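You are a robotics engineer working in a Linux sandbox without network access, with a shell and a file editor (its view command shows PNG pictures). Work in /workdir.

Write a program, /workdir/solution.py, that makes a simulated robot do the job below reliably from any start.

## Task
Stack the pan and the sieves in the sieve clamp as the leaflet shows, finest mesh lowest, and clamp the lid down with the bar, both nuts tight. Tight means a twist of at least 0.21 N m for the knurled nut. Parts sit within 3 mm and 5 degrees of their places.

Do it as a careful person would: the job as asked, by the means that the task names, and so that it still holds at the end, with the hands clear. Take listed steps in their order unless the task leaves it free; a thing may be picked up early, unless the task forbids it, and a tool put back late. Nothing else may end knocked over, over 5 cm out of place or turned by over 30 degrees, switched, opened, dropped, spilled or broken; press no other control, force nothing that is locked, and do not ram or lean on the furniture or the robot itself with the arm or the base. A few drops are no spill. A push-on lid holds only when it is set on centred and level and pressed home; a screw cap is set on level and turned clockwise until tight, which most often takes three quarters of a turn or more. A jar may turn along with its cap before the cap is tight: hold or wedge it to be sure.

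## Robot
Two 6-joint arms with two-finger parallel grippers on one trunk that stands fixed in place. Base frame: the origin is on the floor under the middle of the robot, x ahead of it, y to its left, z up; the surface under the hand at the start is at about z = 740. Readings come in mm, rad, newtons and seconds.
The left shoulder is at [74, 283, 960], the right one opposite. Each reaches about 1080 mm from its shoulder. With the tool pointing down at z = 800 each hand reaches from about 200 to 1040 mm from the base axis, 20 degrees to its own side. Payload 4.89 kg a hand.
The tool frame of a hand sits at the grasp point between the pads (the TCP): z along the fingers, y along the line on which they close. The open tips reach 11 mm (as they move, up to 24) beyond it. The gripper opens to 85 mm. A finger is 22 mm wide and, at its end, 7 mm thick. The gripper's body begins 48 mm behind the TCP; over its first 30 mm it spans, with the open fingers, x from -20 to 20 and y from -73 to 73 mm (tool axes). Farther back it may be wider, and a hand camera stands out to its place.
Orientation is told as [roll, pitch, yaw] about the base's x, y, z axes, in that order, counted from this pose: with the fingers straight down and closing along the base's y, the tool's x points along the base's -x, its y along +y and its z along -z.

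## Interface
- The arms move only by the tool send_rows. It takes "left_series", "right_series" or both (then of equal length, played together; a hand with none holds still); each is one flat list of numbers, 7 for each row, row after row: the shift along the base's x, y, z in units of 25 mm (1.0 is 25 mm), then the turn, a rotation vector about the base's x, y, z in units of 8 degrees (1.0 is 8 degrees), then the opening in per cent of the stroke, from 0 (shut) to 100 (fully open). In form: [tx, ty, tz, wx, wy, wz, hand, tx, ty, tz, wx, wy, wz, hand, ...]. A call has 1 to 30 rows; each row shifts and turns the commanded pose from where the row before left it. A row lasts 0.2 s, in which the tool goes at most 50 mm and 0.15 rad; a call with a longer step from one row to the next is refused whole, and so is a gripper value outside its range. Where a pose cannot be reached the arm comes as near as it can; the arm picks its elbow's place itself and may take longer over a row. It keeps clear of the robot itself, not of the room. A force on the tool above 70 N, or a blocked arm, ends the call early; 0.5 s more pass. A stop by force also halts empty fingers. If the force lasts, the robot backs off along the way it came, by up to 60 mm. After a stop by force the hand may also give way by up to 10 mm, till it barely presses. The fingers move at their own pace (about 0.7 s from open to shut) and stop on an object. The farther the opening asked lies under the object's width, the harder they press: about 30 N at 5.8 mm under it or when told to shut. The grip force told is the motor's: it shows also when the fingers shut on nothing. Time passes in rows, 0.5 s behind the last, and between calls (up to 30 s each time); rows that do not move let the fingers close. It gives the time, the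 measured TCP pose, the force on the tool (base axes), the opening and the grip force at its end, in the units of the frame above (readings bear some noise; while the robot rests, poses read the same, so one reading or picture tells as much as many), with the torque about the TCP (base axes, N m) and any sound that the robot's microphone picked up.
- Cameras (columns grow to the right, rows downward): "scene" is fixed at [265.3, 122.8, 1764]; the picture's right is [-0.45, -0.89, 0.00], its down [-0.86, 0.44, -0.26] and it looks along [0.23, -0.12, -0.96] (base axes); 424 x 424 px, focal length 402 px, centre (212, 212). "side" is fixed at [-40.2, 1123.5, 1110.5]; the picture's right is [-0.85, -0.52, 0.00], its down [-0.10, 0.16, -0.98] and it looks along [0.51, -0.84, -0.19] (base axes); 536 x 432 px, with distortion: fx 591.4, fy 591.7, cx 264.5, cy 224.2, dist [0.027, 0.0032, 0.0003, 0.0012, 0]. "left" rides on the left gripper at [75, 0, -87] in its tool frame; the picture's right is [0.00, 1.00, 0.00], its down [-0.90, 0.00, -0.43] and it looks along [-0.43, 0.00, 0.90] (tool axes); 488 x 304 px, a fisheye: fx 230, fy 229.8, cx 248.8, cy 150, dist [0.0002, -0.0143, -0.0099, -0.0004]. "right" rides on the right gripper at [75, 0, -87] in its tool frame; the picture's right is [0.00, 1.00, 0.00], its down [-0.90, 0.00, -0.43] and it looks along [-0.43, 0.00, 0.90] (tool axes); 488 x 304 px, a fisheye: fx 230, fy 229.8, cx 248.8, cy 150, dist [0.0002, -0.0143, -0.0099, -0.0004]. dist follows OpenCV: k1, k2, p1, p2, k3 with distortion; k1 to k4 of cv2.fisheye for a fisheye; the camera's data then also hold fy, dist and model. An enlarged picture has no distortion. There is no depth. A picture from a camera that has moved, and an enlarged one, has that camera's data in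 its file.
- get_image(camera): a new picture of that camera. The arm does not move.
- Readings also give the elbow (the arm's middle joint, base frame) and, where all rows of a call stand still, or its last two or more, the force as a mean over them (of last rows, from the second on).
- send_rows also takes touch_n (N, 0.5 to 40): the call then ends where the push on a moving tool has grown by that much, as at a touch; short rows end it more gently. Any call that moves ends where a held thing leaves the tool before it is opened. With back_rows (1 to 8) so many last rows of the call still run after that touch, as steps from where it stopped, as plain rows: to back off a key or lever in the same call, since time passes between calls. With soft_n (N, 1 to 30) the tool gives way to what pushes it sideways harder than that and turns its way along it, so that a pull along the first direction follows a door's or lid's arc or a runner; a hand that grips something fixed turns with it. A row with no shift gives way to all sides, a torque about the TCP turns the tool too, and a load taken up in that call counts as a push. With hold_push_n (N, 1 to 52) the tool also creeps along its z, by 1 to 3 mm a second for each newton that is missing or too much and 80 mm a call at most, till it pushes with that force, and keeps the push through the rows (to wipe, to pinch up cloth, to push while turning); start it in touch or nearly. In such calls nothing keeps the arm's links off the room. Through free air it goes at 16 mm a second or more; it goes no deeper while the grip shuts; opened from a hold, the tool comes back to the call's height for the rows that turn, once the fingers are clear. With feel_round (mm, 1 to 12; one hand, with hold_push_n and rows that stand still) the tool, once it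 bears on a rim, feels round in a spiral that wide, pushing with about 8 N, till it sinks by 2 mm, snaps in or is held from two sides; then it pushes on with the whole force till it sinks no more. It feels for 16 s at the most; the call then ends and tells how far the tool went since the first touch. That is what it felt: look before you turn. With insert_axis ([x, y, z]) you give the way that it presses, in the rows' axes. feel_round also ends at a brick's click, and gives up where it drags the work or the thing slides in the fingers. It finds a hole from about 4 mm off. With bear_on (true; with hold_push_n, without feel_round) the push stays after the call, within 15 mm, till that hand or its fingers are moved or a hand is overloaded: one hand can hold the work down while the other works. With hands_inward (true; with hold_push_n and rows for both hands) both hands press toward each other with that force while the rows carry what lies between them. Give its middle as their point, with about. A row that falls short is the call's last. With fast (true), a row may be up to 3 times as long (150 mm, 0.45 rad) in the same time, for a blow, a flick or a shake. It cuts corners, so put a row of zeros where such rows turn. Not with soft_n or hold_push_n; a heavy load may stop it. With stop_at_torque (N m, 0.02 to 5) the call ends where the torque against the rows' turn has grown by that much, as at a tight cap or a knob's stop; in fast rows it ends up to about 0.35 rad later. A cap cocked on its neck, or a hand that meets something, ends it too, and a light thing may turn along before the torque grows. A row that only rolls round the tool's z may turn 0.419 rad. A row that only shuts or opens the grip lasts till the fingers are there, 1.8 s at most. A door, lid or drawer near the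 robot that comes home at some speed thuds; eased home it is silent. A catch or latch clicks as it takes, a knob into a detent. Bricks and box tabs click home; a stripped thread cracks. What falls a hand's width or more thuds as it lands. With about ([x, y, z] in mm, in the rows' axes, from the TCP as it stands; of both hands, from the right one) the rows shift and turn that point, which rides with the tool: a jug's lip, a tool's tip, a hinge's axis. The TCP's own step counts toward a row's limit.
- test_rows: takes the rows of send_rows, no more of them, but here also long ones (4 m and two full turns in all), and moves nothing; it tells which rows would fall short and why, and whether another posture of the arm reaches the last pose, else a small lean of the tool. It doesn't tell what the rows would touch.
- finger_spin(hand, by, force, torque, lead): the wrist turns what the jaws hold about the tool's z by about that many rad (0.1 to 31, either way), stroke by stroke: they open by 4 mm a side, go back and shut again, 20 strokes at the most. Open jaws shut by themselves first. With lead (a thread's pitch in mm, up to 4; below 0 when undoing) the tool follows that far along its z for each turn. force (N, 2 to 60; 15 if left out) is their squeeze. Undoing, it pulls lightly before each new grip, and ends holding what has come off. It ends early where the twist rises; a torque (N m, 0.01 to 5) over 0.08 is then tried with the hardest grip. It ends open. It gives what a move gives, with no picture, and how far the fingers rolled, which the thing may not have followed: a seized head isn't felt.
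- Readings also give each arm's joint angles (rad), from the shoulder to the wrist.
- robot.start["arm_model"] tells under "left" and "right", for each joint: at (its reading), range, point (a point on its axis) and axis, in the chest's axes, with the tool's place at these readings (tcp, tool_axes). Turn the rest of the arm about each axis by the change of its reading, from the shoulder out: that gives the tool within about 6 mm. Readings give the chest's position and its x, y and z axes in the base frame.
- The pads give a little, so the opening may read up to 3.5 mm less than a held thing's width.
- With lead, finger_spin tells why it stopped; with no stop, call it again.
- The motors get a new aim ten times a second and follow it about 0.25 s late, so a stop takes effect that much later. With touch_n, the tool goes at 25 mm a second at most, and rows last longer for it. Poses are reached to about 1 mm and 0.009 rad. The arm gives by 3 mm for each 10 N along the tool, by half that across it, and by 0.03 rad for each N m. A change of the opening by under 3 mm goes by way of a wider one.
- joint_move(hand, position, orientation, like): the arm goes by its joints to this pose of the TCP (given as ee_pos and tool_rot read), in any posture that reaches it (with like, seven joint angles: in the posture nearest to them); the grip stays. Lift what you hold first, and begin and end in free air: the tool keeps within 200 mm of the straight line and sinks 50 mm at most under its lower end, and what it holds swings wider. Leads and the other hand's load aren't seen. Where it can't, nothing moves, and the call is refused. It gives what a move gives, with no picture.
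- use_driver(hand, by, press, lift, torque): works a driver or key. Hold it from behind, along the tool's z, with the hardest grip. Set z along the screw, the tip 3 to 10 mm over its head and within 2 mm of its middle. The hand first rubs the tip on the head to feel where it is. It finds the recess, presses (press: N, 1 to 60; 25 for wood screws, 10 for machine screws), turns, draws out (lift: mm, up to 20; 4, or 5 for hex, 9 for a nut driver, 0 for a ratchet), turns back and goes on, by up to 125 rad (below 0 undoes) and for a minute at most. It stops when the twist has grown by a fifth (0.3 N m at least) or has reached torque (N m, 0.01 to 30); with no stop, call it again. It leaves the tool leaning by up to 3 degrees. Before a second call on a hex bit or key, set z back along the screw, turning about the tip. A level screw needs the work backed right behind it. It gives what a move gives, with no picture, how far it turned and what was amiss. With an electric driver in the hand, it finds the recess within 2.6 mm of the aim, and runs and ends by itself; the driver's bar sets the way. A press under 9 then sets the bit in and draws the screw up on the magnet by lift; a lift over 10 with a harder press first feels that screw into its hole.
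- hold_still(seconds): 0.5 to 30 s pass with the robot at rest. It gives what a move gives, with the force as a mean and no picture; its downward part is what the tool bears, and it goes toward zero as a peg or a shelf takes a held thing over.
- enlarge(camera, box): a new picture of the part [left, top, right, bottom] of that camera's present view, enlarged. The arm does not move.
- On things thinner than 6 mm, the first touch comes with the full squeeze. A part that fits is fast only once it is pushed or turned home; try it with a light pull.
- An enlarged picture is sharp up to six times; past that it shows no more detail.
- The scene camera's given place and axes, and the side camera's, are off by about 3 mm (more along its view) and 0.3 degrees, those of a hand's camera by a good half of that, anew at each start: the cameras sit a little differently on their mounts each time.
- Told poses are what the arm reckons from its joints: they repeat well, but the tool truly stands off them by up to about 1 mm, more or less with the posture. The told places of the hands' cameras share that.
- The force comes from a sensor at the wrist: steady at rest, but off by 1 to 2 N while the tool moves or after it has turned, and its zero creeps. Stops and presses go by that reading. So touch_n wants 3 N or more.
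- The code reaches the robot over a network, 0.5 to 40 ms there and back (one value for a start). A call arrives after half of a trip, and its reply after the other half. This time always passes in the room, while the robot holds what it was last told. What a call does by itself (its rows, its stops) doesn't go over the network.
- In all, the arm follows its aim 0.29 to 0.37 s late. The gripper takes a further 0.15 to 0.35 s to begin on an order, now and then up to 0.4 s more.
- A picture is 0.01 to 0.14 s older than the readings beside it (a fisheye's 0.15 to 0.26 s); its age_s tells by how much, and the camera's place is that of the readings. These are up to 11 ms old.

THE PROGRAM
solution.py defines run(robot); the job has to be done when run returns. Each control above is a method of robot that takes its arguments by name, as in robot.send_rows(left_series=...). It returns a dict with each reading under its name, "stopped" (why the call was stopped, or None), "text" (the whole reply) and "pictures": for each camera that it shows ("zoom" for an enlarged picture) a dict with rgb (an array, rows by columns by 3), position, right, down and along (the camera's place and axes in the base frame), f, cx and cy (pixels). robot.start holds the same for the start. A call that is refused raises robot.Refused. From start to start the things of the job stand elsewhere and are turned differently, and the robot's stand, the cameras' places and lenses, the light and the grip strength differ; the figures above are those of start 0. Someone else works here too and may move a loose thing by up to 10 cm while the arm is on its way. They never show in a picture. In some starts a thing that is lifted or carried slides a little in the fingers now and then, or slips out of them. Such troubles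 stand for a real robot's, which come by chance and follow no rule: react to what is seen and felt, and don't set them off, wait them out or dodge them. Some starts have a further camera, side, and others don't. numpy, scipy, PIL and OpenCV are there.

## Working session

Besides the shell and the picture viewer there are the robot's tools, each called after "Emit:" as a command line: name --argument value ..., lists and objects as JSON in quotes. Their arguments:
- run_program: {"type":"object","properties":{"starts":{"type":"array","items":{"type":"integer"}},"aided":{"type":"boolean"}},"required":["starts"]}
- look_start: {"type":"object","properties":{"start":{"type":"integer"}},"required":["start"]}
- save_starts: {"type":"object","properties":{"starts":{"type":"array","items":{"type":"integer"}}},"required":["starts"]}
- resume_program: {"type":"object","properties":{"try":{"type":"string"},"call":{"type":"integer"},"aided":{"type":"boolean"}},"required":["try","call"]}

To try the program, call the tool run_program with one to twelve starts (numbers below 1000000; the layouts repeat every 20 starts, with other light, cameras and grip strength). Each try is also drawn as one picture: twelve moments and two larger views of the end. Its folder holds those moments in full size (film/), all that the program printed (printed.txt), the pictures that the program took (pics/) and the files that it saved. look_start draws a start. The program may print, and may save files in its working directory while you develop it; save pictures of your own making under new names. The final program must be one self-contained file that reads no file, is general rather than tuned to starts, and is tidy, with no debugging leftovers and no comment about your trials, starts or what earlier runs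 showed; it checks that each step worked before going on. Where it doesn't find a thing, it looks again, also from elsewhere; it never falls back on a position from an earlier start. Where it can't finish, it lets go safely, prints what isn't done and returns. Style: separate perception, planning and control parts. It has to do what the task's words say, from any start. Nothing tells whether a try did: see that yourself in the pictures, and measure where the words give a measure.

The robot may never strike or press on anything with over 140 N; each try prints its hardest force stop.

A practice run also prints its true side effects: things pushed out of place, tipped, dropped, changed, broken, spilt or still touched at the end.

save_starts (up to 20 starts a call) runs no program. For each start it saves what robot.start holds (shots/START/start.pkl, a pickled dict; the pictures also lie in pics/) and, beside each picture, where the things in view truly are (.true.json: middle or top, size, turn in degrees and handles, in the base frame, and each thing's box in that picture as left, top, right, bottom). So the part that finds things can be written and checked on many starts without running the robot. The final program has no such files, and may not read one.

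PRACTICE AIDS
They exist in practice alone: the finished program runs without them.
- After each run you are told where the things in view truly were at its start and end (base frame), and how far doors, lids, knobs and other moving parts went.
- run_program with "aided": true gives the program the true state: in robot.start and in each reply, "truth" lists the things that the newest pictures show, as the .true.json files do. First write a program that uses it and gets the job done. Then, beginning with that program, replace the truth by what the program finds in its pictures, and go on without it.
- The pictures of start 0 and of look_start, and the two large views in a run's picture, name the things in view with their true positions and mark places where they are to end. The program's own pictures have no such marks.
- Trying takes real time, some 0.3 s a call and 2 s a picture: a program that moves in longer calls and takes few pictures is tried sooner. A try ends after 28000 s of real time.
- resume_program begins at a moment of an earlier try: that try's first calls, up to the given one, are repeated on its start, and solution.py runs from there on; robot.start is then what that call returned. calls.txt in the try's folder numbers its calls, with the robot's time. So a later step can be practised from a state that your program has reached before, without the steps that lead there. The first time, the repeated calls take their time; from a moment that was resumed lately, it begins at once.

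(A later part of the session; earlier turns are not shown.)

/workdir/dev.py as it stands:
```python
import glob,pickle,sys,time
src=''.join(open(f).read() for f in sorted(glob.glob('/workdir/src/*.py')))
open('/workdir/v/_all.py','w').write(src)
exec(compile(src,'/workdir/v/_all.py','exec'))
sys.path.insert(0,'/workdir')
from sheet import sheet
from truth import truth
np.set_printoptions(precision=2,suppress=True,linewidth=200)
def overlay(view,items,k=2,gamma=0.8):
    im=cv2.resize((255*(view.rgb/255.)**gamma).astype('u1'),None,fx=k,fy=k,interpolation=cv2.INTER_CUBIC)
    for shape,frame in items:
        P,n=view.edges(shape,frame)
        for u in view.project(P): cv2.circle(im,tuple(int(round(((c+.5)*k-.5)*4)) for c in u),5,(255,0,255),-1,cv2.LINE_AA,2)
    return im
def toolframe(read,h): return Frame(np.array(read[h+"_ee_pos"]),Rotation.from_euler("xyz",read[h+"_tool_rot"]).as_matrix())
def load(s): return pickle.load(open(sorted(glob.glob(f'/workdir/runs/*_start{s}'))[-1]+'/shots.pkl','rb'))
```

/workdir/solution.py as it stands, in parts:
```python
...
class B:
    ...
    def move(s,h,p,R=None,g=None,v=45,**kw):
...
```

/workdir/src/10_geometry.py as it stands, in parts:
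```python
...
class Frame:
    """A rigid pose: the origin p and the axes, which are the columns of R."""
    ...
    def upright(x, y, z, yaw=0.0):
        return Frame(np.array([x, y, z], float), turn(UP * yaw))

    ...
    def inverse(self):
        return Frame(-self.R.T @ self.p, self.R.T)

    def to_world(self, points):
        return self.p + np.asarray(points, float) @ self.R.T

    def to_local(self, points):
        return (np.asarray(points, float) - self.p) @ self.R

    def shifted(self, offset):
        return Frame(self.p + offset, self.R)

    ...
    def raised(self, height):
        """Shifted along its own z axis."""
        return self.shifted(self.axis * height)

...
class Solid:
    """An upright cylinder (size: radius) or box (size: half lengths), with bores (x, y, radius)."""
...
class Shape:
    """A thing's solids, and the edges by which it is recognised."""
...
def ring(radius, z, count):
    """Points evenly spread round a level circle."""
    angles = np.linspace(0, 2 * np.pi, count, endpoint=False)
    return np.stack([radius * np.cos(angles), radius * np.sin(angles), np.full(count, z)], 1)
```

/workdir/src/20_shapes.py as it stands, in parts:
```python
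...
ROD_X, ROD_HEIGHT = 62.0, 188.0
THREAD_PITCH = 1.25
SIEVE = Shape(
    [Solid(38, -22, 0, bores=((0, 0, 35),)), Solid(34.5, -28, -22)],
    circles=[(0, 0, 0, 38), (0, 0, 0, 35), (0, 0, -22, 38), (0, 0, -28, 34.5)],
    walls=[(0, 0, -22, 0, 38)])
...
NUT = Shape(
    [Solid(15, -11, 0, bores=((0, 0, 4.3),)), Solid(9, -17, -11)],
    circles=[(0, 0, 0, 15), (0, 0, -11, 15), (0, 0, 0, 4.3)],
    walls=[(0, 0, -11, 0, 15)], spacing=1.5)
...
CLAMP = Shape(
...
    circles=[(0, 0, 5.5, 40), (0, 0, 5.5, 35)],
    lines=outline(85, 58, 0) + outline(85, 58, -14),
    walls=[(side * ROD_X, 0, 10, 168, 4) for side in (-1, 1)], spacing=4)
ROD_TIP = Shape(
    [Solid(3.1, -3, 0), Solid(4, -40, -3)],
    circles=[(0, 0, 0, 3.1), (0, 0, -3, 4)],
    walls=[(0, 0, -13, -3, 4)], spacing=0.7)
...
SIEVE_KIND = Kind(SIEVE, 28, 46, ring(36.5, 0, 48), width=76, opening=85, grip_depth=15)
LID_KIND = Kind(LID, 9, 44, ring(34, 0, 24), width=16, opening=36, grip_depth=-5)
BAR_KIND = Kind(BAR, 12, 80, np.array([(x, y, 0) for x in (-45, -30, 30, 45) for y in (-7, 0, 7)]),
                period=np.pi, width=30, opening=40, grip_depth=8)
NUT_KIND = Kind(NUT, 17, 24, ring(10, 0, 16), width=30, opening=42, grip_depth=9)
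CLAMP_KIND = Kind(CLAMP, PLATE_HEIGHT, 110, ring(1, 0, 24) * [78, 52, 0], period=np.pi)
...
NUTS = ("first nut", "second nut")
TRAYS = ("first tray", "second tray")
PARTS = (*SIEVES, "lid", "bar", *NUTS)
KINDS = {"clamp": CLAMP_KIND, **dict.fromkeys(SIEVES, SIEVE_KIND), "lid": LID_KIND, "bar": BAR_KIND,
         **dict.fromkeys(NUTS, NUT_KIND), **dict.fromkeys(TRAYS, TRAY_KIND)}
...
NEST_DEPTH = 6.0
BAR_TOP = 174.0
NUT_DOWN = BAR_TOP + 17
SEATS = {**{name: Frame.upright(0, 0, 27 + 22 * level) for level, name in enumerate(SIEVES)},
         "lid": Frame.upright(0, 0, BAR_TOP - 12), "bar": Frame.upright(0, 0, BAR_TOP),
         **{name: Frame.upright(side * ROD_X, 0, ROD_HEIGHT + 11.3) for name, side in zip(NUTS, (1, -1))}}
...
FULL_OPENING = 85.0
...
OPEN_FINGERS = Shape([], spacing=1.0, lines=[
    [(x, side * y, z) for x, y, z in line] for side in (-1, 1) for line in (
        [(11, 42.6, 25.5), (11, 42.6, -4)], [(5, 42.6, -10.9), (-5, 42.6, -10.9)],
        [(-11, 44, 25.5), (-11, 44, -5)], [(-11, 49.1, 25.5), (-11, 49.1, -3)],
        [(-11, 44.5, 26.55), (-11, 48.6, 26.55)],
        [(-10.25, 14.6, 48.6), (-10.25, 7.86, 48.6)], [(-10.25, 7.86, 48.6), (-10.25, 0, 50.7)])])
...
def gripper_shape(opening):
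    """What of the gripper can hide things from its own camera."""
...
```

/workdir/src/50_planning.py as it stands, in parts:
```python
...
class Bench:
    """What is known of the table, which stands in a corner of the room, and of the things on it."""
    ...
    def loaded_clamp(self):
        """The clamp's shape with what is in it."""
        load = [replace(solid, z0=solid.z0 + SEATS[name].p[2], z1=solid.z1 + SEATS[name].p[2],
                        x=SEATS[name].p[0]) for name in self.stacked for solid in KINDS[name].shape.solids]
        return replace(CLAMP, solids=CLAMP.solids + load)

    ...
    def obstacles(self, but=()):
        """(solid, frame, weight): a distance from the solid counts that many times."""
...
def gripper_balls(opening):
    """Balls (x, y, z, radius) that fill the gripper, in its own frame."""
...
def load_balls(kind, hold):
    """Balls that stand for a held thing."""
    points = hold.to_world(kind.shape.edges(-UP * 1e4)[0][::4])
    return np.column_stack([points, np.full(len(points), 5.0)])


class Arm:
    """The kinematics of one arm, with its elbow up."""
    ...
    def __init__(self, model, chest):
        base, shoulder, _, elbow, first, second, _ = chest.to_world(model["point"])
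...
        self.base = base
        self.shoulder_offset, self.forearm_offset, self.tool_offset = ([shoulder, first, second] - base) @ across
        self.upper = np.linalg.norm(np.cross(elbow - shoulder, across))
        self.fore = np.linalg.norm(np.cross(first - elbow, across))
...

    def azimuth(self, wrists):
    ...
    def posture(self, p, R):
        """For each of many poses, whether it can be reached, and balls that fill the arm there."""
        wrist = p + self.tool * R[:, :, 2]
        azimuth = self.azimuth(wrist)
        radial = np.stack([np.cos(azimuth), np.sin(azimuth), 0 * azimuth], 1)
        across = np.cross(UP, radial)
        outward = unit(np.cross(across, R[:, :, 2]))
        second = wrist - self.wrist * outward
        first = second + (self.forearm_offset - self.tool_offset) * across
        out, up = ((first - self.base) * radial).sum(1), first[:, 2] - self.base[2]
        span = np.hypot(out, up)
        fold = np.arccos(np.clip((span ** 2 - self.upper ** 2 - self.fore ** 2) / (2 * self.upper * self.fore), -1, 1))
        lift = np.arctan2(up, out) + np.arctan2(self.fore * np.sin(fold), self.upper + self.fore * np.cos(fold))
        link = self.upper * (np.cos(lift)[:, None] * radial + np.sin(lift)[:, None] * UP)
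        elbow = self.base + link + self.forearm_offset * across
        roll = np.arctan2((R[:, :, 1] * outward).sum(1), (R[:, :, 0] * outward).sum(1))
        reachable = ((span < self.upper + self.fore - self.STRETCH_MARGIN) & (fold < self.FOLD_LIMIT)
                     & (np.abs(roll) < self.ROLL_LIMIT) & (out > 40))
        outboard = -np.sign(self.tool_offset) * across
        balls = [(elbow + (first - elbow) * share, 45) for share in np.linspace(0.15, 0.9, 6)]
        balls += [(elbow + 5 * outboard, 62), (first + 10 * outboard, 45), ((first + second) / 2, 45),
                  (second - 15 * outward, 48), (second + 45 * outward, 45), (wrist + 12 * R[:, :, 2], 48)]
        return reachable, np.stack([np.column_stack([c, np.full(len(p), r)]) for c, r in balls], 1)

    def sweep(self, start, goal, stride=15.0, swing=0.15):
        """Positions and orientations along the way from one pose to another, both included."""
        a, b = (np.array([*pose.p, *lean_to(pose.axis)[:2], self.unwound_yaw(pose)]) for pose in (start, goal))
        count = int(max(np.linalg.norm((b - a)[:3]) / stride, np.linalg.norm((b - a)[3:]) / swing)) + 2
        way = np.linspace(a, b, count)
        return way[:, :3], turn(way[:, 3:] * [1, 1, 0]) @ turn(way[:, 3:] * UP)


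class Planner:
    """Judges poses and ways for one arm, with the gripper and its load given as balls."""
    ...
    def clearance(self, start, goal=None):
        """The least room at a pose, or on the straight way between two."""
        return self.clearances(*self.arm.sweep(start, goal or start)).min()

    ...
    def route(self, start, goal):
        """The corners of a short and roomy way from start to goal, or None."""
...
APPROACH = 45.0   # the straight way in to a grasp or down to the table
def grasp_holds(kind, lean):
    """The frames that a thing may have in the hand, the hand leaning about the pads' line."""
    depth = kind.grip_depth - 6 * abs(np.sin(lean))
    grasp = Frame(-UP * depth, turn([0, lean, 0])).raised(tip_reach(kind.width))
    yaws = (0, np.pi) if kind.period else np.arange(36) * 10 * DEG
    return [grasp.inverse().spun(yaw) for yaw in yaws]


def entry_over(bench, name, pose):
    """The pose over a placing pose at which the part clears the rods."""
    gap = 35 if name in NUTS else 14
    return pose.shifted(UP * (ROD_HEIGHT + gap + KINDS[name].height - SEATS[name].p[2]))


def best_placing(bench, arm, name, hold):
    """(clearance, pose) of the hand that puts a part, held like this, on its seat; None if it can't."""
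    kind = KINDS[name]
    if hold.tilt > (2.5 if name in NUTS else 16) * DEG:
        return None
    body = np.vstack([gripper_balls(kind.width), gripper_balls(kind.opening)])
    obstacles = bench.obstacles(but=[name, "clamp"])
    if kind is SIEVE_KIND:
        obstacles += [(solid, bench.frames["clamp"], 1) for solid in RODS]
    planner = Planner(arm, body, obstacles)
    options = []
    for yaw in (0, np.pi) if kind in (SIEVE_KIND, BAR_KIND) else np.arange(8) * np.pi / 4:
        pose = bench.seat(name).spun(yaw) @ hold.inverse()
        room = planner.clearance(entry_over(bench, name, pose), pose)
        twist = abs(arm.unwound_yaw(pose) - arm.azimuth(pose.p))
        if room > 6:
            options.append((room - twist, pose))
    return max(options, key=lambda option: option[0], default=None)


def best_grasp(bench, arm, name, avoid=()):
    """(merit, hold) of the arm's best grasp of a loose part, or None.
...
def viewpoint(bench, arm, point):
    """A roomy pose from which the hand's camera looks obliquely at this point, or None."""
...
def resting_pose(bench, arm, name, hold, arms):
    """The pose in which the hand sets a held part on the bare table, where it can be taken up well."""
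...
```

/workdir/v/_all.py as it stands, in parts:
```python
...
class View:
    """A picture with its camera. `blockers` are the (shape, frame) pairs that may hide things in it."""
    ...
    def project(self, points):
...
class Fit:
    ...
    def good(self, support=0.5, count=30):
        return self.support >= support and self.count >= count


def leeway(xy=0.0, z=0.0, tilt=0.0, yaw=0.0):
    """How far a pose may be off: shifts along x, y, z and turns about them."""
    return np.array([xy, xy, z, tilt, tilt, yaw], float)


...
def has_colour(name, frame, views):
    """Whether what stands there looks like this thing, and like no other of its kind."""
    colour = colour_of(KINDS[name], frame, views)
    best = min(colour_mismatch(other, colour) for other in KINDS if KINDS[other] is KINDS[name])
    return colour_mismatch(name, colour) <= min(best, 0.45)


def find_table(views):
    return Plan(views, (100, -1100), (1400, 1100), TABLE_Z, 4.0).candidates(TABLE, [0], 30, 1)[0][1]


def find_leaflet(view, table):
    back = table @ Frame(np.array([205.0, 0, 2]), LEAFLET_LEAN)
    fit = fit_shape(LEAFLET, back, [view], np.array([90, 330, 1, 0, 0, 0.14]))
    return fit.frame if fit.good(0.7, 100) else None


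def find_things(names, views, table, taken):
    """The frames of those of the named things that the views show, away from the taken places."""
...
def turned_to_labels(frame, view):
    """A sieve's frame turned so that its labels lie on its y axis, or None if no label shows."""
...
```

```bash
cd /workdir
python3 - <<'E'
s=open('src/50_planning.py').read()
s=s.replace('''        tcp, across = chest.to_world(model["tcp"]), chest.R @ model["axis"][1]
        outward = -chest.R @ model["axis"][5]
''','''        to_tcp, across = chest.to_world(model["tcp"]) - second, chest.R @ model["axis"][1]
''').replace('''        self.wrist = (tcp - second) @ outward
        self.tool = np.linalg.norm(second + self.wrist * outward - tcp)
''','''        self.wrist = abs(to_tcp @ chest.R @ model["axis"][5])
        self.tool = np.sqrt(to_tcp @ to_tcp - self.wrist ** 2)
''').replace("(first + 18 * outboard, 45)","(first + 10 * outboard, 45)").replace('''bench.frames["clamp"], 1) for solid in CLAMP.solids]''','''bench.frames["clamp"], 1) for solid in RODS]''')
open('src/50_planning.py','w').write(s)
s=open('src/20_shapes.py').read()
s=s.replace('''CLAMP = Shape(
    [Solid((85, 58), -14, 0), Solid(40, 0, 5.5, bores=((0, 0, 35),))]
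    + [Solid(radius, 0, z, x=side * ROD_X) for side in (-1, 1) for radius, z in ((4, ROD_HEIGHT), (7.5, 6))],
''','''RODS = [Solid(4, 0, ROD_HEIGHT, x=side * ROD_X) for side in (-1, 1)]
CLAMP = Shape(
    [Solid((85, 58), -14, 0), Solid(40, 0, 5.5, bores=((0, 0, 35),)), *RODS],
''').replace("width=16, opening=40","width=16, opening=36").replace("width=30, opening=50","width=30, opening=40").replace("width=30, opening=46","width=30, opening=42")
open('src/20_shapes.py','w').write(s)
E
python3 ex/p1.py | cut -c1-200 | grep -v "^{"
cat > src/60_hand.py <<'E'
# ======================================================================================
# Control: one hand
# ======================================================================================

class Setback(Exception):
    """A step did not work; it may be tried again."""


class Hand:
    """Moves one arm and takes its camera's pictures."""
    SETTLING_ROWS = 3

    def __init__(self, robot, side):
        start = robot.start
        self.robot, self.side, self.reading = robot, side, start
        chest = Frame(np.array(start["chest position"]), np.array(start["chest axes"]).T)
        self.arm = Arm(start["arm_model"][side], chest)
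        self.rest = Frame.upright(250, 500, 900, -np.pi / 2) if side == "left" else Frame.upright(250, -286, 900, np.pi / 2)
        self.lens = View(start["pictures"][side])
        self.lens.camera = self.pose.inverse() @ self.lens.camera
        self.opening = FULL_OPENING
        self.load = None    # the name of the held part
        self.hold = None    # its frame in the hand

    @property
    def pose(self):
        angles = self.reading[self.side + "_tool_rot"]
        return Frame(np.array(self.reading[self.side + "_ee_pos"]), Rotation.from_euler("xyz", angles).as_matrix())

    @property
    def width(self):
        return self.reading[self.side + "_width"]

    def body(self):
        balls = gripper_balls(self.width)
        return np.vstack([balls, load_balls(KINDS[self.load], self.hold)]) if self.load else balls

    def send(self, steps, **options):
        """Run steps of [shift, turn] as rows. Returns why the robot stopped early, if it did."""
        grip = 100 * self.opening / FULL_OPENING
        rows = [[*(step[:3] / 25), *(step[3:] / (8 * DEG)), grip] for step in steps]
        for first in range(0, len(rows), 30):
            series = [float(value) for row in rows[first:first + 30] for value in row]
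            self.reading = self.robot.send_rows(**{self.side + "_series": series}, **options)
            if self.load and self.width < KINDS[self.load].width - 6:
                name, self.load = self.load, None
                raise Setback(f"the {name} left the fingers")
            if self.reading["stopped"]:
                return self.reading["stopped"]
        return None

    def go(self, *corners, stride=40.0):
        """Go through these poses in straight lines, and come to rest at the last."""
        steps = []
        for start, goal in zip((self.pose, *corners), corners):
            p, R = self.arm.sweep(start, goal, stride, 0.13)
            turns = Rotation.from_matrix(R[1:] @ R[:-1].transpose(0, 2, 1)).as_rotvec()
            steps += [*np.hstack([np.diff(p, axis=0), turns]), np.zeros(6)]
        stopped = self.send(steps + [np.zeros(6)] * self.SETTLING_ROWS)
        if stopped:
            raise Setback(f"the {self.side} arm was stopped: {stopped}")

    def travel(self, goal, obstacles):
        """Go to a pose by a way that keeps off the obstacles."""
        for _ in range(3):
            corners = Planner(self.arm, self.body(), obstacles).route(self.pose, goal)
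            if corners is None:
                raise Setback(f"the {self.side} arm has no free way")
            self.go(*corners)
            if self.is_at(goal):
                return
        raise Setback(f"the {self.side} arm fell short")

    def is_at(self, pose):
        error = pose.inverse() @ self.pose
        return np.linalg.norm(error.p) < 4 and Rotation.from_matrix(error.R).magnitude() < 0.03

    def feel(self, shift, force):
        """Move slowly by this shift. Returns whether a touch ended the move."""
        count = int(np.linalg.norm(shift) / 4) + 1
        return bool(self.send([np.append(shift / count, [0, 0, 0])] * count + [np.zeros(6)], touch_n=force))

    def press(self, force, **options):
        self.send([np.zeros(6)] * 5, hold_push_n=force, **options)

    def set_opening(self, opening):
        self.opening, self.load = opening, None
        self.send([np.zeros(6)])

    def picture(self, box):
        reply = self.robot.enlarge(camera=self.side, box=[int(side) for side in box])
        return reply["pictures"]["zoom"]

    def look(self, points, radius, blockers=()):
        """An enlarged view of everything within this radius of the points."""
        around = np.reshape(points, (-1, 1, 3)) + radius * np.vstack([ring(1, 0, 12), UP, -UP])
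        uv = self.lens.project(self.pose.to_local(around.reshape(-1, 3)))
        half = np.clip(np.ptp(uv, axis=0).max() / 2, 41, self.lens.size.min() / 2 - 1)
        middle = np.clip((uv.min(0) + uv.max(0)) / 2, half, self.lens.size - half)
        blockers = [*blockers, (gripper_shape(self.width), self.pose)]
        return View(self.picture([*(middle - half), *(middle + half)]), self.pose @ self.lens.camera, blockers)

    def calibrate(self):
        """Find how the camera sits on the hand from how the open fingers appear in its picture."""
        self.set_opening(FULL_OPENING)
        view = self.look(self.pose.raised(20).p, 55)
        view.blockers = []
        fit = fit_shape(OPEN_FINGERS, self.pose, [view], leeway(xy=4, z=6, tilt=0.006, yaw=0.006))
        if fit.good(0.7):
            self.lens.camera = fit.frame.inverse() @ view.camera
        return fit.good(0.7)

    def spin(self, angle, torque=None):
        """Screw down what is between the fingers. Returns how far they rolled, and whether it is tight."""
        self.load, rolled = None, 0.0
        options = {"torque": torque} if torque else {}
        while angle - rolled > 0.3:
            self.reading = self.robot.finger_spin(hand=self.side, by=float(min(angle - rolled, 30)),
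                                                  lead=THREAD_PITCH, **options)
            self.opening, stopped = self.width, self.reading["stopped"] or ""
            rolled += self.reading.get("fingers rolled", 0.0)
            if "twist" in stopped:
                return rolled, True
            if stopped or self.reading.get("fingers rolled", 0.0) < 0.05:
                raise Setback(f"the nut could not be turned: {stopped}")
        return rolled, False


E
cat > src/70_job.py <<'E'
# ======================================================================================
# Control: the job
# ======================================================================================

ATTEMPTS = 6
TIGHTENING_TORQUE = 0.32


class Job:
    def __init__(self, robot):
        self.robot = robot
        self.hands = [Hand(robot, side) for side in ("left", "right")]
        self.calibrated = [hand for hand in self.hands if hand.calibrate()]
        self.bench = Bench(find_table([View(robot.start["pictures"][camera]) for camera in ("scene", "left", "right")]))
        self.survey_due = True
        self.failed_grasps = []
        self.tight = False

    # ---- Moving about ----

    def bring(self, hand, goal, but=()):
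        """Take a hand to a pose, with the other one out of the way."""
        for other in self.hands:
            if other is not hand:
                self.park(other)
        hand.travel(goal, self.bench.obstacles(but))

    def park(self, hand):
        if not hand.is_at(hand.rest):
            hand.travel(hand.rest, self.bench.obstacles())

    # ---- Finding things ----

    def survey(self):
        """Find all loose things anew, by the scene camera with the arms out of its way."""
        bench = self.bench
        for hand in self.hands:
            self.park(hand)
        whole = View(self.robot.get_image(camera="scene")["pictures"]["scene"])
        bench.leaflet = find_leaflet(whole, bench.table) or bench.leaflet
        tile = whole.size // 3 + 8
        corners = itertools.product(*(np.linspace(0, room, 3).astype(int) for room in whole.size - tile))
        views = [View(self.robot.enlarge(camera="scene", box=[int(v) for v in (*corner, *(corner + tile))])["pictures"]["zoom"])
                 for corner in corners]
        bench.frames = {}
        self.take_in(views)
        self.survey_due = False

    def missing(self):
        elsewhere = [*self.bench.frames, *self.bench.stacked, *(hand.load for hand in self.hands)]
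        return [name for name in KINDS if name not in elsewhere]

    def take_in(self, views):
        """Note where the views show things whose places are not known, the clamp first."""
        bench, own = self.bench, [list(view.blockers) for view in views]
        for names in (["clamp"], list(KINDS)):
            for view, blockers in zip(views, own):
                view.blockers = blockers + bench.blockers(but=None)
            taken = [frame.p for name, frame in bench.frames.items() if name not in TRAYS]
            bench.frames.update(find_things([name for name in self.missing() if name in names], views, bench.table, taken))

    def search_table(self, name):
        """Look for a thing that the scene camera does not show, from over the table."""
        for x, y in itertools.product((-260, -20), (-400, -130, 130, 400)):
            pose = Frame.upright(*self.bench.table.to_world([x, y, 290]))
            for hand in self.hands[::1 if pose.p[1] > 0 else -1]:
                if Planner(hand.arm, hand.body(), self.bench.obstacles()).clearance(pose) > 15:
                    self.bring(hand, pose)
                    self.take_in([hand.look(pose.p + [70, 0, -290], 280)])
                    break
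            if name in self.bench.frames:
                return
        raise Setback(f"the {name} is nowhere to be seen")

    def ensure_known(self, name):
        if self.survey_due:
            self.survey()
        for wanted in ("clamp", name):
            if wanted in self.missing():
                self.search_table(wanted)

    def refit(self, name, views, spread):
        """Find a thing near where it is thought to be. Returns whether it is there."""
        bench = self.bench
        fit = fit_shape(bench.shape(name), bench.frames[name], views, spread)
        there = fit.good() and has_colour(name, fit.frame, views)
        if there:
            bench.frames[name] = fit.frame
        return there

    def not_there(self, name):
        self.survey_due = True
        return Setback(f"the {name} is not where it was")

    def inspect(self, hand, name):
        """Measure a loose part, and what stands round it, from near by."""
        bench, kind = self.bench, KINDS[name]
        pose = viewpoint(bench, hand.arm, bench.frames[name].p)
        if pose is None:
            raise Setback(f"the {name} cannot be looked at")
        self.bring(hand, pose)
        if hand not in self.calibrated and hand.calibrate():
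            self.calibrated.append(hand)
        view = hand.look(bench.frames[name].p, kind.radius + 60, bench.blockers(but=name))
        if not self.refit(name, [view], leeway(xy=16, z=9, tilt=0.1 if kind.height > 20 else 0.3, yaw=0.1 * bool(kind.period))):
            raise self.not_there(name)
        if kind is SIEVE_KIND:
            bench.frames[name] = turned_to_labels(bench.frames[name], view) or bench.frames[name]
        return view

    # ---- Picking up and setting down ----

    def choose_grasp(self, name):
        """The hand that can best take a part, and how the part will then lie in it."""
        options = []
        for hand in self.hands:
            grasp = best_grasp(self.bench, hand.arm, name, self.failed_grasps)
            if grasp:
                options.append((grasp[0] + 8 * (not hand.is_at(hand.rest)), hand, grasp[1]))
        if not options:
            raise Setback(f"there is no room for the fingers round the {name}")
        return max(options, key=lambda option: option[0])[1:]

    def pick(self, name):
        """Take up a loose part and measure how it lies in the hand. Returns that hand."""
        bench, kind = self.bench, KINDS[name]
        self.ensure_known(name)
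        hand, _ = self.choose_grasp(name)
        self.inspect(hand, name)
        hand, hold = self.choose_grasp(name)
        hand.set_opening(kind.opening)
        self.bring(hand, (bench.frames[name] @ hold.inverse()).raised(APPROACH))
        view = hand.look(bench.frames[name].p, kind.radius + 8, bench.blockers(but=name))
        if not self.refit(name, [view], leeway(xy=3, z=2, tilt=0.03, yaw=0.03 * bool(kind.period))):
            raise self.not_there(name)

        grasp = bench.frames[name] @ hold.inverse()
        hand.go(grasp.raised(APPROACH - 10))
        if hand.feel(grasp.p - hand.pose.p, 5) and np.linalg.norm(grasp.p - hand.pose.p) > 2:
            self.failed_grasps.append(grasp)
            raise Setback(f"the fingers met something on the way to the {name}")
        hand.set_opening(0)
        if abs(hand.width - kind.width) > 4.5:
            raise Setback(f"the fingers did not close on the {name}")
        hand.load, hand.hold = name, hold
        del bench.frames[name]
        self.failed_grasps = []
        hand.go(hand.pose.shifted(UP * 35), stride=12)
        self.measure_hold(hand)
        return hand

    def measure_hold(self, hand, view=None):
        """Find how the held part lies in the hand now."""
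        kind, expected = KINDS[hand.load], hand.pose @ hand.hold
        view = view or hand.look(expected.p, kind.radius + 6)
        for spread in (leeway(xy=3, z=2.5, tilt=0.05), leeway(xy=10, z=10, tilt=0.35)):
            spread[5] = 0.03 * bool(kind.period)
            fit = fit_shape(kind.shape, expected, [view], spread)
            if fit.good(0.6):
                frame = fit.frame if kind is not SIEVE_KIND else turned_to_labels(fit.frame, view) or fit.frame
                hand.hold = hand.pose.inverse() @ frame
                return
        raise Setback(f"the {hand.load} cannot be made out in the hand")

    def release(self, hand):
        """Open the fingers round the held part and draw them up clear of it."""
        hand.set_opening(KINDS[hand.load].opening)
        hand.go(hand.pose.raised(APPROACH), stride=15)

    def set_aside(self, hand):
        """Set the held part on the bare table, from where it can be taken up better."""
        bench, name = self.bench, hand.load
        pose = resting_pose(bench, hand.arm, name, hand.hold, [other.arm for other in self.hands])
        if pose is None:
            raise Setback(f"there is no free place for the {name}")
        self.bring(hand, pose.shifted(UP * APPROACH))
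        hand.feel(-UP * (APPROACH + 8), 4)
        if hand.pose.p[2] > pose.p[2] + 10:
            self.survey_due = True
            raise Setback(f"something lies where the {name} was to be set down")
        bench.frames[name] = pose @ hand.hold
        self.release(hand)

    # ---- Putting parts into the clamp ----

    def check_clamp(self, hand):
        """Measure the clamp from above."""
        bench = self.bench
        held = [(KINDS[hand.load].shape, hand.pose @ hand.hold)] if hand.load else []
        view = hand.look(bench.frames["clamp"].p, 115, held)
        if not self.refit("clamp", [view], leeway(xy=14, yaw=0.06)):
            raise self.not_there("clamp")

    def placing(self, hand):
        option = best_placing(self.bench, hand.arm, hand.load, hand.hold)
        if option is None:
            raise Setback(f"the {hand.load} cannot be put in as it is held")
        return option[1]

    def sight_seat(self, hand):
        """The held part's seat and the hand's hold of it, both from one picture."""
        bench, name = self.bench, hand.load
        seat, kind = bench.seat(name), KINDS[name]
        if name in NUTS:
            shape, mark, radius = ROD_TIP, seat.raised(ROD_HEIGHT - SEATS[name].p[2]), 12
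        elif name in ("pan", "bar"):
            shape, mark, radius = bench.loaded_clamp(), bench.frames["clamp"], 90
        else:
            shape, mark, radius = SIEVE, bench.seat(bench.stacked[-1]), 40
        points = np.vstack([mark.p + ring(radius, 0, 8), (hand.pose @ hand.hold).p + ring(kind.radius - 6, 0, 8)])
        view = hand.look(points, 8)
        self.measure_hold(hand, view)
        view.blockers.append((kind.shape, hand.pose @ hand.hold))
        fit = fit_shape(shape, mark, [view], leeway(xy=3, yaw=0.01 * (name == "bar")))
        if not fit.good(0.45, 15):
            raise Setback(f"the seat of the {name} cannot be made out")
        bench.frames["clamp"] = fit.frame @ mark.inverse() @ bench.frames["clamp"]

    def insert(self, hand):
        """Put the held part on its seat, still holding it."""
        bench, name = self.bench, hand.load
        self.bring(hand, entry_over(bench, name, self.placing(hand)))
        self.check_clamp(hand)
        entry = entry_over(bench, name, self.placing(hand))
        drop = ROD_HEIGHT - BAR_TOP + 12 if name == "bar" else NEST_DEPTH
        for _ in range(3):
            over = self.placing(hand).shifted(UP * (drop + 33))
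            hand.go(*([entry, over] if hand.pose.p[2] > over.p[2] + 10 else [over]))
            self.sight_seat(hand)
            pose = self.placing(hand)
            hand.go(pose.shifted(UP * (drop + 3)), stride=15)
            hand.feel(-UP * (drop + 5), 5)
            hand.press(8)
            if hand.pose.p[2] - pose.p[2] > 1.8:
                hand.press(8, feel_round=2.5)
            if hand.pose.p[2] - pose.p[2] < 1.8:
                return
            hand.go(hand.pose.shifted(UP * (drop + 6)), stride=12)
        raise Setback(f"the {name} does not go down on its seat")

    def check_seated(self, hand, name):
        """Look whether a part that was let go sits where it should; if it doesn't, it is loose again."""
        bench, kind = self.bench, KINDS[name]
        seat = bench.seat(name)
        fit = fit_shape(kind.shape, seat, [hand.look(seat.p, kind.radius + 8)],
                        leeway(xy=5, z=6, tilt=0.12, yaw=0.03 * bool(kind.period)))
        error = seat.inverse() @ fit.frame
        if not fit.good(0.45):
            raise self.not_there(name)
        if np.linalg.norm(error.p) > 2.5 or error.tilt > 3.5 * DEG:
            bench.frames[name] = fit.frame
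            raise Setback(f"the {name} sits askew")

    def install(self, name):
        hand = next((hand for hand in self.hands if hand.load == name), None)
        self.ensure_known(name)
        for _ in range(3):
            hand = hand or self.pick(name)
            if best_placing(self.bench, hand.arm, name, hand.hold):
                break
            self.set_aside(hand)
            hand = None
        else:
            raise Setback(f"the {name} could not be taken in a way that suits its seat")
        self.insert(hand)
        if name in NUTS:
            self.run_down(hand, name)
        else:
            self.release(hand)
            self.check_seated(hand, name)
        self.bench.stacked.append(name)

    # ---- The nuts ----

    def nut_gap(self, hand, name):
        """From over a nut on its rod, measure how far it is from the bar."""
        seat = self.bench.seat(name)
        middle = seat.raised((NUT_DOWN - SEATS[name].p[2]) / 2)
        view = hand.look(middle.p, 32)
        fit = fit_shape(NUT, middle, [view], leeway(xy=3, z=7, tilt=0.02))
        if not fit.good():
            raise self.not_there(name)
        return self.bench.frames["clamp"].to_local(fit.frame.p)[2] - NUT_DOWN

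    def run_down(self, hand, name):
        """Screw a nut from the rod's tip to just over the bar."""
        travel = SEATS[name].p[2] - NUT_DOWN
        hand.spin((travel - 0.8) / THREAD_PITCH * 2 * np.pi)
        hand.go(hand.pose.raised(APPROACH), stride=15)
        self.nut_gap(hand, name)

    def tighten(self, name):
        bench = self.bench
        hold = grasp_holds(NUT_KIND, 0.0)[0]
        options = [(best_placing(bench, hand.arm, name, hold), hand) for hand in self.hands]
        options = [(placing[0] + 20 * (not hand.is_at(hand.rest)), placing[1], hand) for placing, hand in options if placing]
        _, pose, hand = max(options, key=lambda option: option[0])
        hand.set_opening(NUT_KIND.opening)
        self.bring(hand, pose.raised(APPROACH - 8))
        view = hand.look(bench.seat(name).p, 32)
        fit = fit_shape(NUT, bench.seat(name).raised(-7), [view], leeway(xy=4, z=4))
        if not fit.good():
            raise self.not_there(name)
        grasp = fit.frame @ (bench.seat(name).inverse() @ pose)
        hand.go(grasp.raised(20))
        hand.feel(grasp.p - hand.pose.p, 5)
        _, tight = hand.spin(25, TIGHTENING_TORQUE)
        hand.go(hand.pose.raised(APPROACH), stride=15)
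        self.nut_gap(hand, name)

    # ---- The whole ----

    def recover(self):
        """After a setback, get the hands free of whatever they touch."""
        for hand in self.hands:
            if not hand.is_at(hand.rest):
                if not hand.load:
                    hand.set_opening(min(max(hand.width, 30) + 10, FULL_OPENING))
                hand.go(hand.pose.shifted(UP * 25), stride=12)
        self.survey_due |= any(name in PARTS for name in self.missing())

    def persist(self, step, name):
        """Do a step, and do it again after a setback."""
        for _ in range(ATTEMPTS):
            try:
                return step(name)
            except Setback as setback:
                print(f"{name}: {setback}")
                self.recover()
        raise Setback(f"gave up on the {name}")

    def work(self):
        for name in PARTS:
            self.persist(self.install, name)
        for name in (*NUTS[::-1], NUTS[1]):
            self.persist(self.tighten, name)
        self.tight = True
        for hand in self.hands:
            self.park(hand)


def run(robot):
    Job(robot).work()
E
cat > ex/hooks.py <<'E'


# ---------------- dev hooks ----------------
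import pickle as _pk, time as _tm, traceback as _tb, sys as _sys
np.set_printoptions(precision=1, suppress=True, linewidth=220)
_LOG=[]; _PICS=[]; _ST={}
_fit0=fit_shape; _init0=View.__init__
def _name(shape): return next((k for k,v in globals().items() if v is shape),'CLAMP+')
def _init(self,picture,camera=None,blockers=()):
    _init0(self,picture,camera,blockers); self.idx=len(_PICS)
    _PICS.append({k:picture[k] for k in picture if k in('rgb','position','right','down','along','f','fy','cx','cy','model','dist')})
View.__init__=_init
def _pl(f): return (f.p.copy(),f.R.copy())
def fit_shape(shape,frame,views,spread,tries=2):
    t=_tm.time(); r=_fit0(shape,frame,views,spread,tries); who=_sys._getframe(1).f_code.co_name
    if who not in('find_things','<listcomp>'):
        who+='<'+_sys._getframe(2).f_code.co_name
        _LOG.append(dict(who=who,shape=_name(shape),stacked=list(_ST['job'].bench.stacked) if hasattr(_ST.get('job'),'bench') else [],frame=_pl(frame),spread=spread.copy(),fit=_pl(r.frame),support=r.support,count=r.count,
            views=[(v.idx,_pl(v.camera),[(_name(s),[dict(vars(x)) for x in s.solids],_pl(f)) for s,f in v.blockers]) for v in views]))
        print(f'  fit#{len(_LOG)-1} {who} {_name(shape)} p{r.frame.p} d{r.frame.p-frame.p} tilt {r.frame.tilt/DEG:.1f} yaw {r.frame.yaw/DEG:.1f} sup {r.support:.2f}/{r.count} {_tm.time()-t:.1f}s')
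    return r
def _wrap(cls,n,after=None):
    f=getattr(cls,n)
    def g(self,*a,**k):
        if after is None: print(f'{n}',*[getattr(x,'side',x) for x in a if isinstance(x,(str,Hand))],'real %.0f'%(_tm.time()-_ST['t0']))
        if cls is Job: _ST['job']=self
        r=f(self,*a,**k)
        if after: after(self,a,k,r)
        return r
    setattr(cls,n,g)
def _st(h):
    R=h.reading; return f"{h.side[0]} {h.pose.p} yaw {h.pose.yaw/DEG:.0f} tilt {h.pose.tilt/DEG:.1f} F{R[h.side+'_wrist_force']} w {h.width} t {R['time_s']} {(R['stopped'] or '')[:70]} {R.get('heard','')}"
for _n in ('survey','search_table','pick','set_aside','insert','install','tighten','recover','drag'):
    if hasattr(Job,_n): _wrap(Job,_n)
_wrap(Job,'take_in',lambda s,a,k,r:print('  known',{n[:6]:f.p[:2].round().tolist() for n,f in s.bench.frames.items()},'missing',s.missing()))
_wrap(Job,'measure_hold',lambda s,a,k,r:print('  hold',a[0].hold.p,'tilt %.1f yaw %.1f'%(a[0].hold.tilt/DEG,a[0].hold.yaw/DEG)))
_wrap(Job,'nut_gap',lambda s,a,k,r:print('  gap',r))
_wrap(Hand,'go',lambda s,a,k,r:print('    go',len(a),_st(s),'err',np.round(s.pose.p-a[-1].p,1)))
_wrap(Hand,'feel',lambda s,a,k,r:print('    feel',_st(s)))
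_wrap(Hand,'press',lambda s,a,k,r:print('    press',k,_st(s),s.reading['text'][:300] if k else ''))
_wrap(Hand,'set_opening',lambda s,a,k,r:print('    open',a[0],_st(s)))
_wrap(Hand,'spin',lambda s,a,k,r:print('    spin',a,r,_st(s)))
_run0=run
def run(robot):
    _ST['t0']=_tm.time()
    try: _run0(robot)
    except Exception: print(_tb.format_exc())
    finally:
        _pk.dump((_LOG,_PICS),open('log.pkl','wb')); print('END real %.0f cpu %.0f'%(_tm.time()-_ST['t0'],_tm.process_time())); print('.\n'*12)
E
cat > build.sh <<'E'
#!/bin/bash
# build.sh [dev]
cd /workdir; cat src/*.py > solution.py; [ "$1" = dev ] && cat ex/hooks.py >> solution.py; python3 -m py_compile solution.py && wc -l solution.py
E
chmod +x build.sh; ./build.sh dev
```

```text
[ True] [  -2.33  394.13 1379.71   62.  ] [-0.9, 389.0, 1380.0]
[ True] [ 194.14 -351.5  1357.58   62.  ] [191.9, -347.0, 1358.1]
[ True] [-515.04 -525.99 -536.94 -547.9  -558.85 -569.81 -525.97 -586.89 -514.99 -452.78 -462.14 -479.44]
100 103/103 103/1 102/102 75/103 105/106 106/84 106/106 106/1 105/106 106/106 18/106 t 4.5
101 103/104 19/104 103/103 -30/103 106/106 106/84 106/106 104/105 -/3 -/106 -/106 t 4.3
102 36/103 36/19 36/104 -/103 36/105 1/- 36/106 36/106 -/- 1/106 -/105 t 3.6
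103 19/103 103/102 104/18 103/103 106/105 105/- 106/106 106/1 -2/89 105/106 103/106 t 4.2
104 103/103 103/104 103/104 103/104 105/106 105/- 106/106 106/1 -32/105 106/106 89/90 t 4.2
105 103/103 102/17 103/1 -/103 106/105 106/- 106/106 36/106 -/106 1/105 -16/106 t 4.0
106 104/103 103/104 103/19 76/104 105/77 105/- 106/106 106/-16 105/106 -/105 -/106 t 3.8
107 18/103 103/19 103/103 103/104 105/106 106/-16 106/106 106/106 -/106 1/105 -/105 t 4.0
108 1/102 103/103 103/104 99/99 105/77 105/-17 105/106 106/106 78/94 6/5 -/102 t 3.7
109 19/103 103/-17 104/-12 -16/103 105/77 106/- 105/106 106/106 106/106 -/106 105/105 t 3.8
110 103/104 103/103 103/18 75/103 105/106 106/- 105/106 106/1 -/105 106/36 -/93 t 4.2
111 103/103 102/19 103/103 75/103 105/105 105/106 105/106 106/88 105/105 105/105 -/95 t 4.2
112 103/103 103/103 104/103 18/104 105/106 105/84 105/106 106/106 105/105 96/95 -2/106 t 4.3
113 0/103 103/103 103/103 -/103 106/-16 106/106 106/106 106/1 -46/106 -/106 1/106 t 4.0
114 91/91 86/85 103/104 104/103 106/105 105/-19 105/106 106/88 105/104 -26/106 -/106 t 4.2
115 1/103 36/104 36/103 -/102 36/105 36/84 36/106 36/106 36/105 -16/106 -/106 t 3.6
116 -/103 103/103 103/-17 -/103 105/105 106/-17 106/106 106/106 106/106 -/106 -/106 t 4.1
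117 102/102 103/18 103/103 -/103 104/105 106/1 106/106 106/105 90/91 -/106 106/106 t 4.4
118 -/103 96/18 103/103 -/103 106/105 105/-20 106/105 106/89 105/105 1/106 -/98 t 4.0
119 19/103 100/100 103/104 -/104 105/106 105/80 106/106 106/89 91/91 106/106 105/106 t 4.5
1441 solution.py
```

Emit:
run_program --starts '[120]'

```text
start 120: the program ran to its end; ended at 517 s after 280 calls; force stops 0; side effects: none; picture: runs/014_start120/film.png
truly, at the start (base frame, mm): sieve clamp middle [544.0, 64.0, 843.0], turned 77.0 degrees; sieve pan middle [645.0, -146.0, 758.0], turned 95.0 degrees; purple sieve middle [763.0, 249.0, 758.0], turned -92.0 degrees; blue sieve middle [531.0, 230.0, 758.0], turned -149.0 degrees; green sieve middle [769.0, -184.0, 758.0], turned -9.0 degrees; yellow sieve middle [655.0, 253.0, 758.0], turned -92.0 degrees; orange sieve middle [536.0, 387.0, 758.0], turned -6.0 degrees; red sieve middle [703.0, 79.0, 754.0], turned 107.0 degrees; sieve lid middle [661.0, 381.0, 761.0], turned 111.0 degrees; clamp bar middle [455.0, -200.0, 753.0], turned -171.0 degrees; knurled nut middle [622.0, -241.0, 752.0], turned -103.0 degrees; knurled nut middle [624.0, -302.0, 752.0], turned -47.0 degrees; sieve tray middle [658.0, 309.0, 745.0], turned -92.0 degrees; sieve clamp tray middle [663.0, -211.0, 746.0], turned -84.0 degrees
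truly, at the end (base frame, mm): sieve clamp middle [544.0, 64.0, 843.0], turned 77.0 degrees; sieve pan middle [359.0, 55.0, 754.0], turned 94.0 degrees; purple sieve middle [763.0, 249.0, 758.0], turned -92.0 degrees; blue sieve middle [531.0, 230.0, 758.0], turned -149.0 degrees; green sieve middle [769.0, -184.0, 758.0], turned -9.0 degrees; yellow sieve middle [655.0, 253.0, 758.0], turned -92.0 degrees; orange sieve middle [536.0, 387.0, 758.0], turned -6.0 degrees; red sieve middle [703.0, 79.0, 754.0], turned 107.0 degrees; sieve lid middle [661.0, 381.0, 761.0], turned 111.0 degrees; clamp bar middle [455.0, -200.0, 753.0], turned -171.0 degrees; knurled nut middle [622.0, -241.0, 752.0], turned -103.0 degrees; knurled nut middle [624.0, -302.0, 752.0], turned -47.0 degrees; sieve tray middle [658.0, 309.0, 745.0], turned -92.0 degrees; sieve clamp tray middle [663.0, -211.0, 746.0], turned -84.0 degrees
 on the tool changed by as muc 
    open 85 l [358.4  54.7 767.5] yaw -34 tilt 0.1 F[-0.2, 0.3, 0.0] w 85.3 t 485.4  
    go 1 l [358.1  54.9 812.5] yaw -34 tilt 0.1 F[-0.1, -0.4, 0.9] w 85.3 t 487.7   err [-0.4  0.3  0. ]
pick pan real 296
    go 3 l [301.6  93.3 867.9] yaw -34 tilt 0.3 F[0.9, 0.4, 0.2] w 85.3 t 491.0   err [ 0.4 -0.1 -0.1]
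  fit#54 refit<inspect SIEVE p[358.4  55.  766.5] d[-0.6  1.  -1.5] tilt 0.5 yaw -124.5 sup 0.97/202 0.1s
    open 85 l [301.6  93.3 867.9] yaw -34 tilt 0.3 F[1.2, 0.6, 0.4] w 85.3 t 492.5  
    go 3 l [358.1  55.1 811. ] yaw -35 tilt 0.7 F[0.3, 0.8, 1.0] w 85.3 t 495.4   err [ 0.  -0.1 -0. ]
  fit#55 refit<pick SIEVE p[358.5  54.8 767.4] d[ 0.2 -0.2  0.9] tilt 0.3 yaw -84.3 sup 0.97/197 0.2s
    go 1 l [358.1  55.  801.6] yaw -34 tilt 0.5 F[0.7, 0.6, 0.9] w 85.3 t 497.3   err [-0.2  0.2 -0.3]
    feel l [358.3  54.7 766.7] yaw -34 tilt 0.5 F[-0.9, -0.1, 0.0] w 85.3 t 500.0  
    open 0 l [358.2  54.8 767. ] yaw -34 tilt 0.5 F[-0.6, 0.1, -0.2] w 75.9 t 501.9  
    go 1 l [358.1  54.7 801.5] yaw -34 tilt 0.5 F[-0.4, 0.2, -1.7] w 75.9 t 504.0   err [-0.1 -0.1 -0.5]
  fit#56 measure_hold<g SIEVE p[358.4  54.5 801.7] d[ 0.3 -0.2 -0.3] tilt 0.6 yaw -84.1 sup 0.98/133 0.1s
  hold [0.3 0.  0.2] tilt 0.2 yaw -90.2
set_aside left real 307
    go 3 l [358.7  54.1 813.1] yaw -35 tilt 0.4 F[-0.3, -0.5, -1.7] w 75.9 t 506.7   err [ 0.  -0.1  0.3]
    feel l [359.5  53.9 767.2] yaw -35 tilt 0.4 F[0.0, -0.2, 0.5] w 75.9 t 510.1 stopped in row 14 (left hand): the force on the tool changed by as muc 
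    open 85 l [359.1  54.8 767. ] yaw -35 tilt 0.4 F[-0.4, -0.5, 0.4] w 85.3 t 511.4  
    go 1 l [358.5  54.2 812.1] yaw -35 tilt 0.4 F[-0.1, 0.0, 0.6] w 85.3 t 513.7   err [-0.9 -0.4  0.1]
pan: the pan could not be taken in a way that suits its seat
recover real 312
    open 85.0 l [358.5  54.2 812. ] yaw -35 tilt 0.4 F[-0.4, -0.1, 0.5] w 85.3 t 514.6  
    go 1 l [358.7  54.  836.7] yaw -35 tilt 0.4 F[0.3, -0.1, 0.4] w 85.3 t 516.7   err [ 0.2 -0.2 -0.3]
Traceback (most recent call last):
  File "solution.py", line 1438, in run
    try: _run0(robot)
         ~~~~~^^^^^^^
  File "solution.py", line 1392, in run
    Job(robot).work()
    ~~~~~~~~~~~~~~~^^
  File "solution.py", line 1383, in work
    self.persist(self.install, name)
    ~~~~~~~~~~~~^^^^^^^^^^^^^^^^^^^^
  File "solution.py", line 1379, in persist
    raise Setback(f"gave up on the {name}")
<run_path>.Setback: gave up on the pan

END real 313 cpu 41
.
.
.
.
.
.
.
.
.
.
.
.
```

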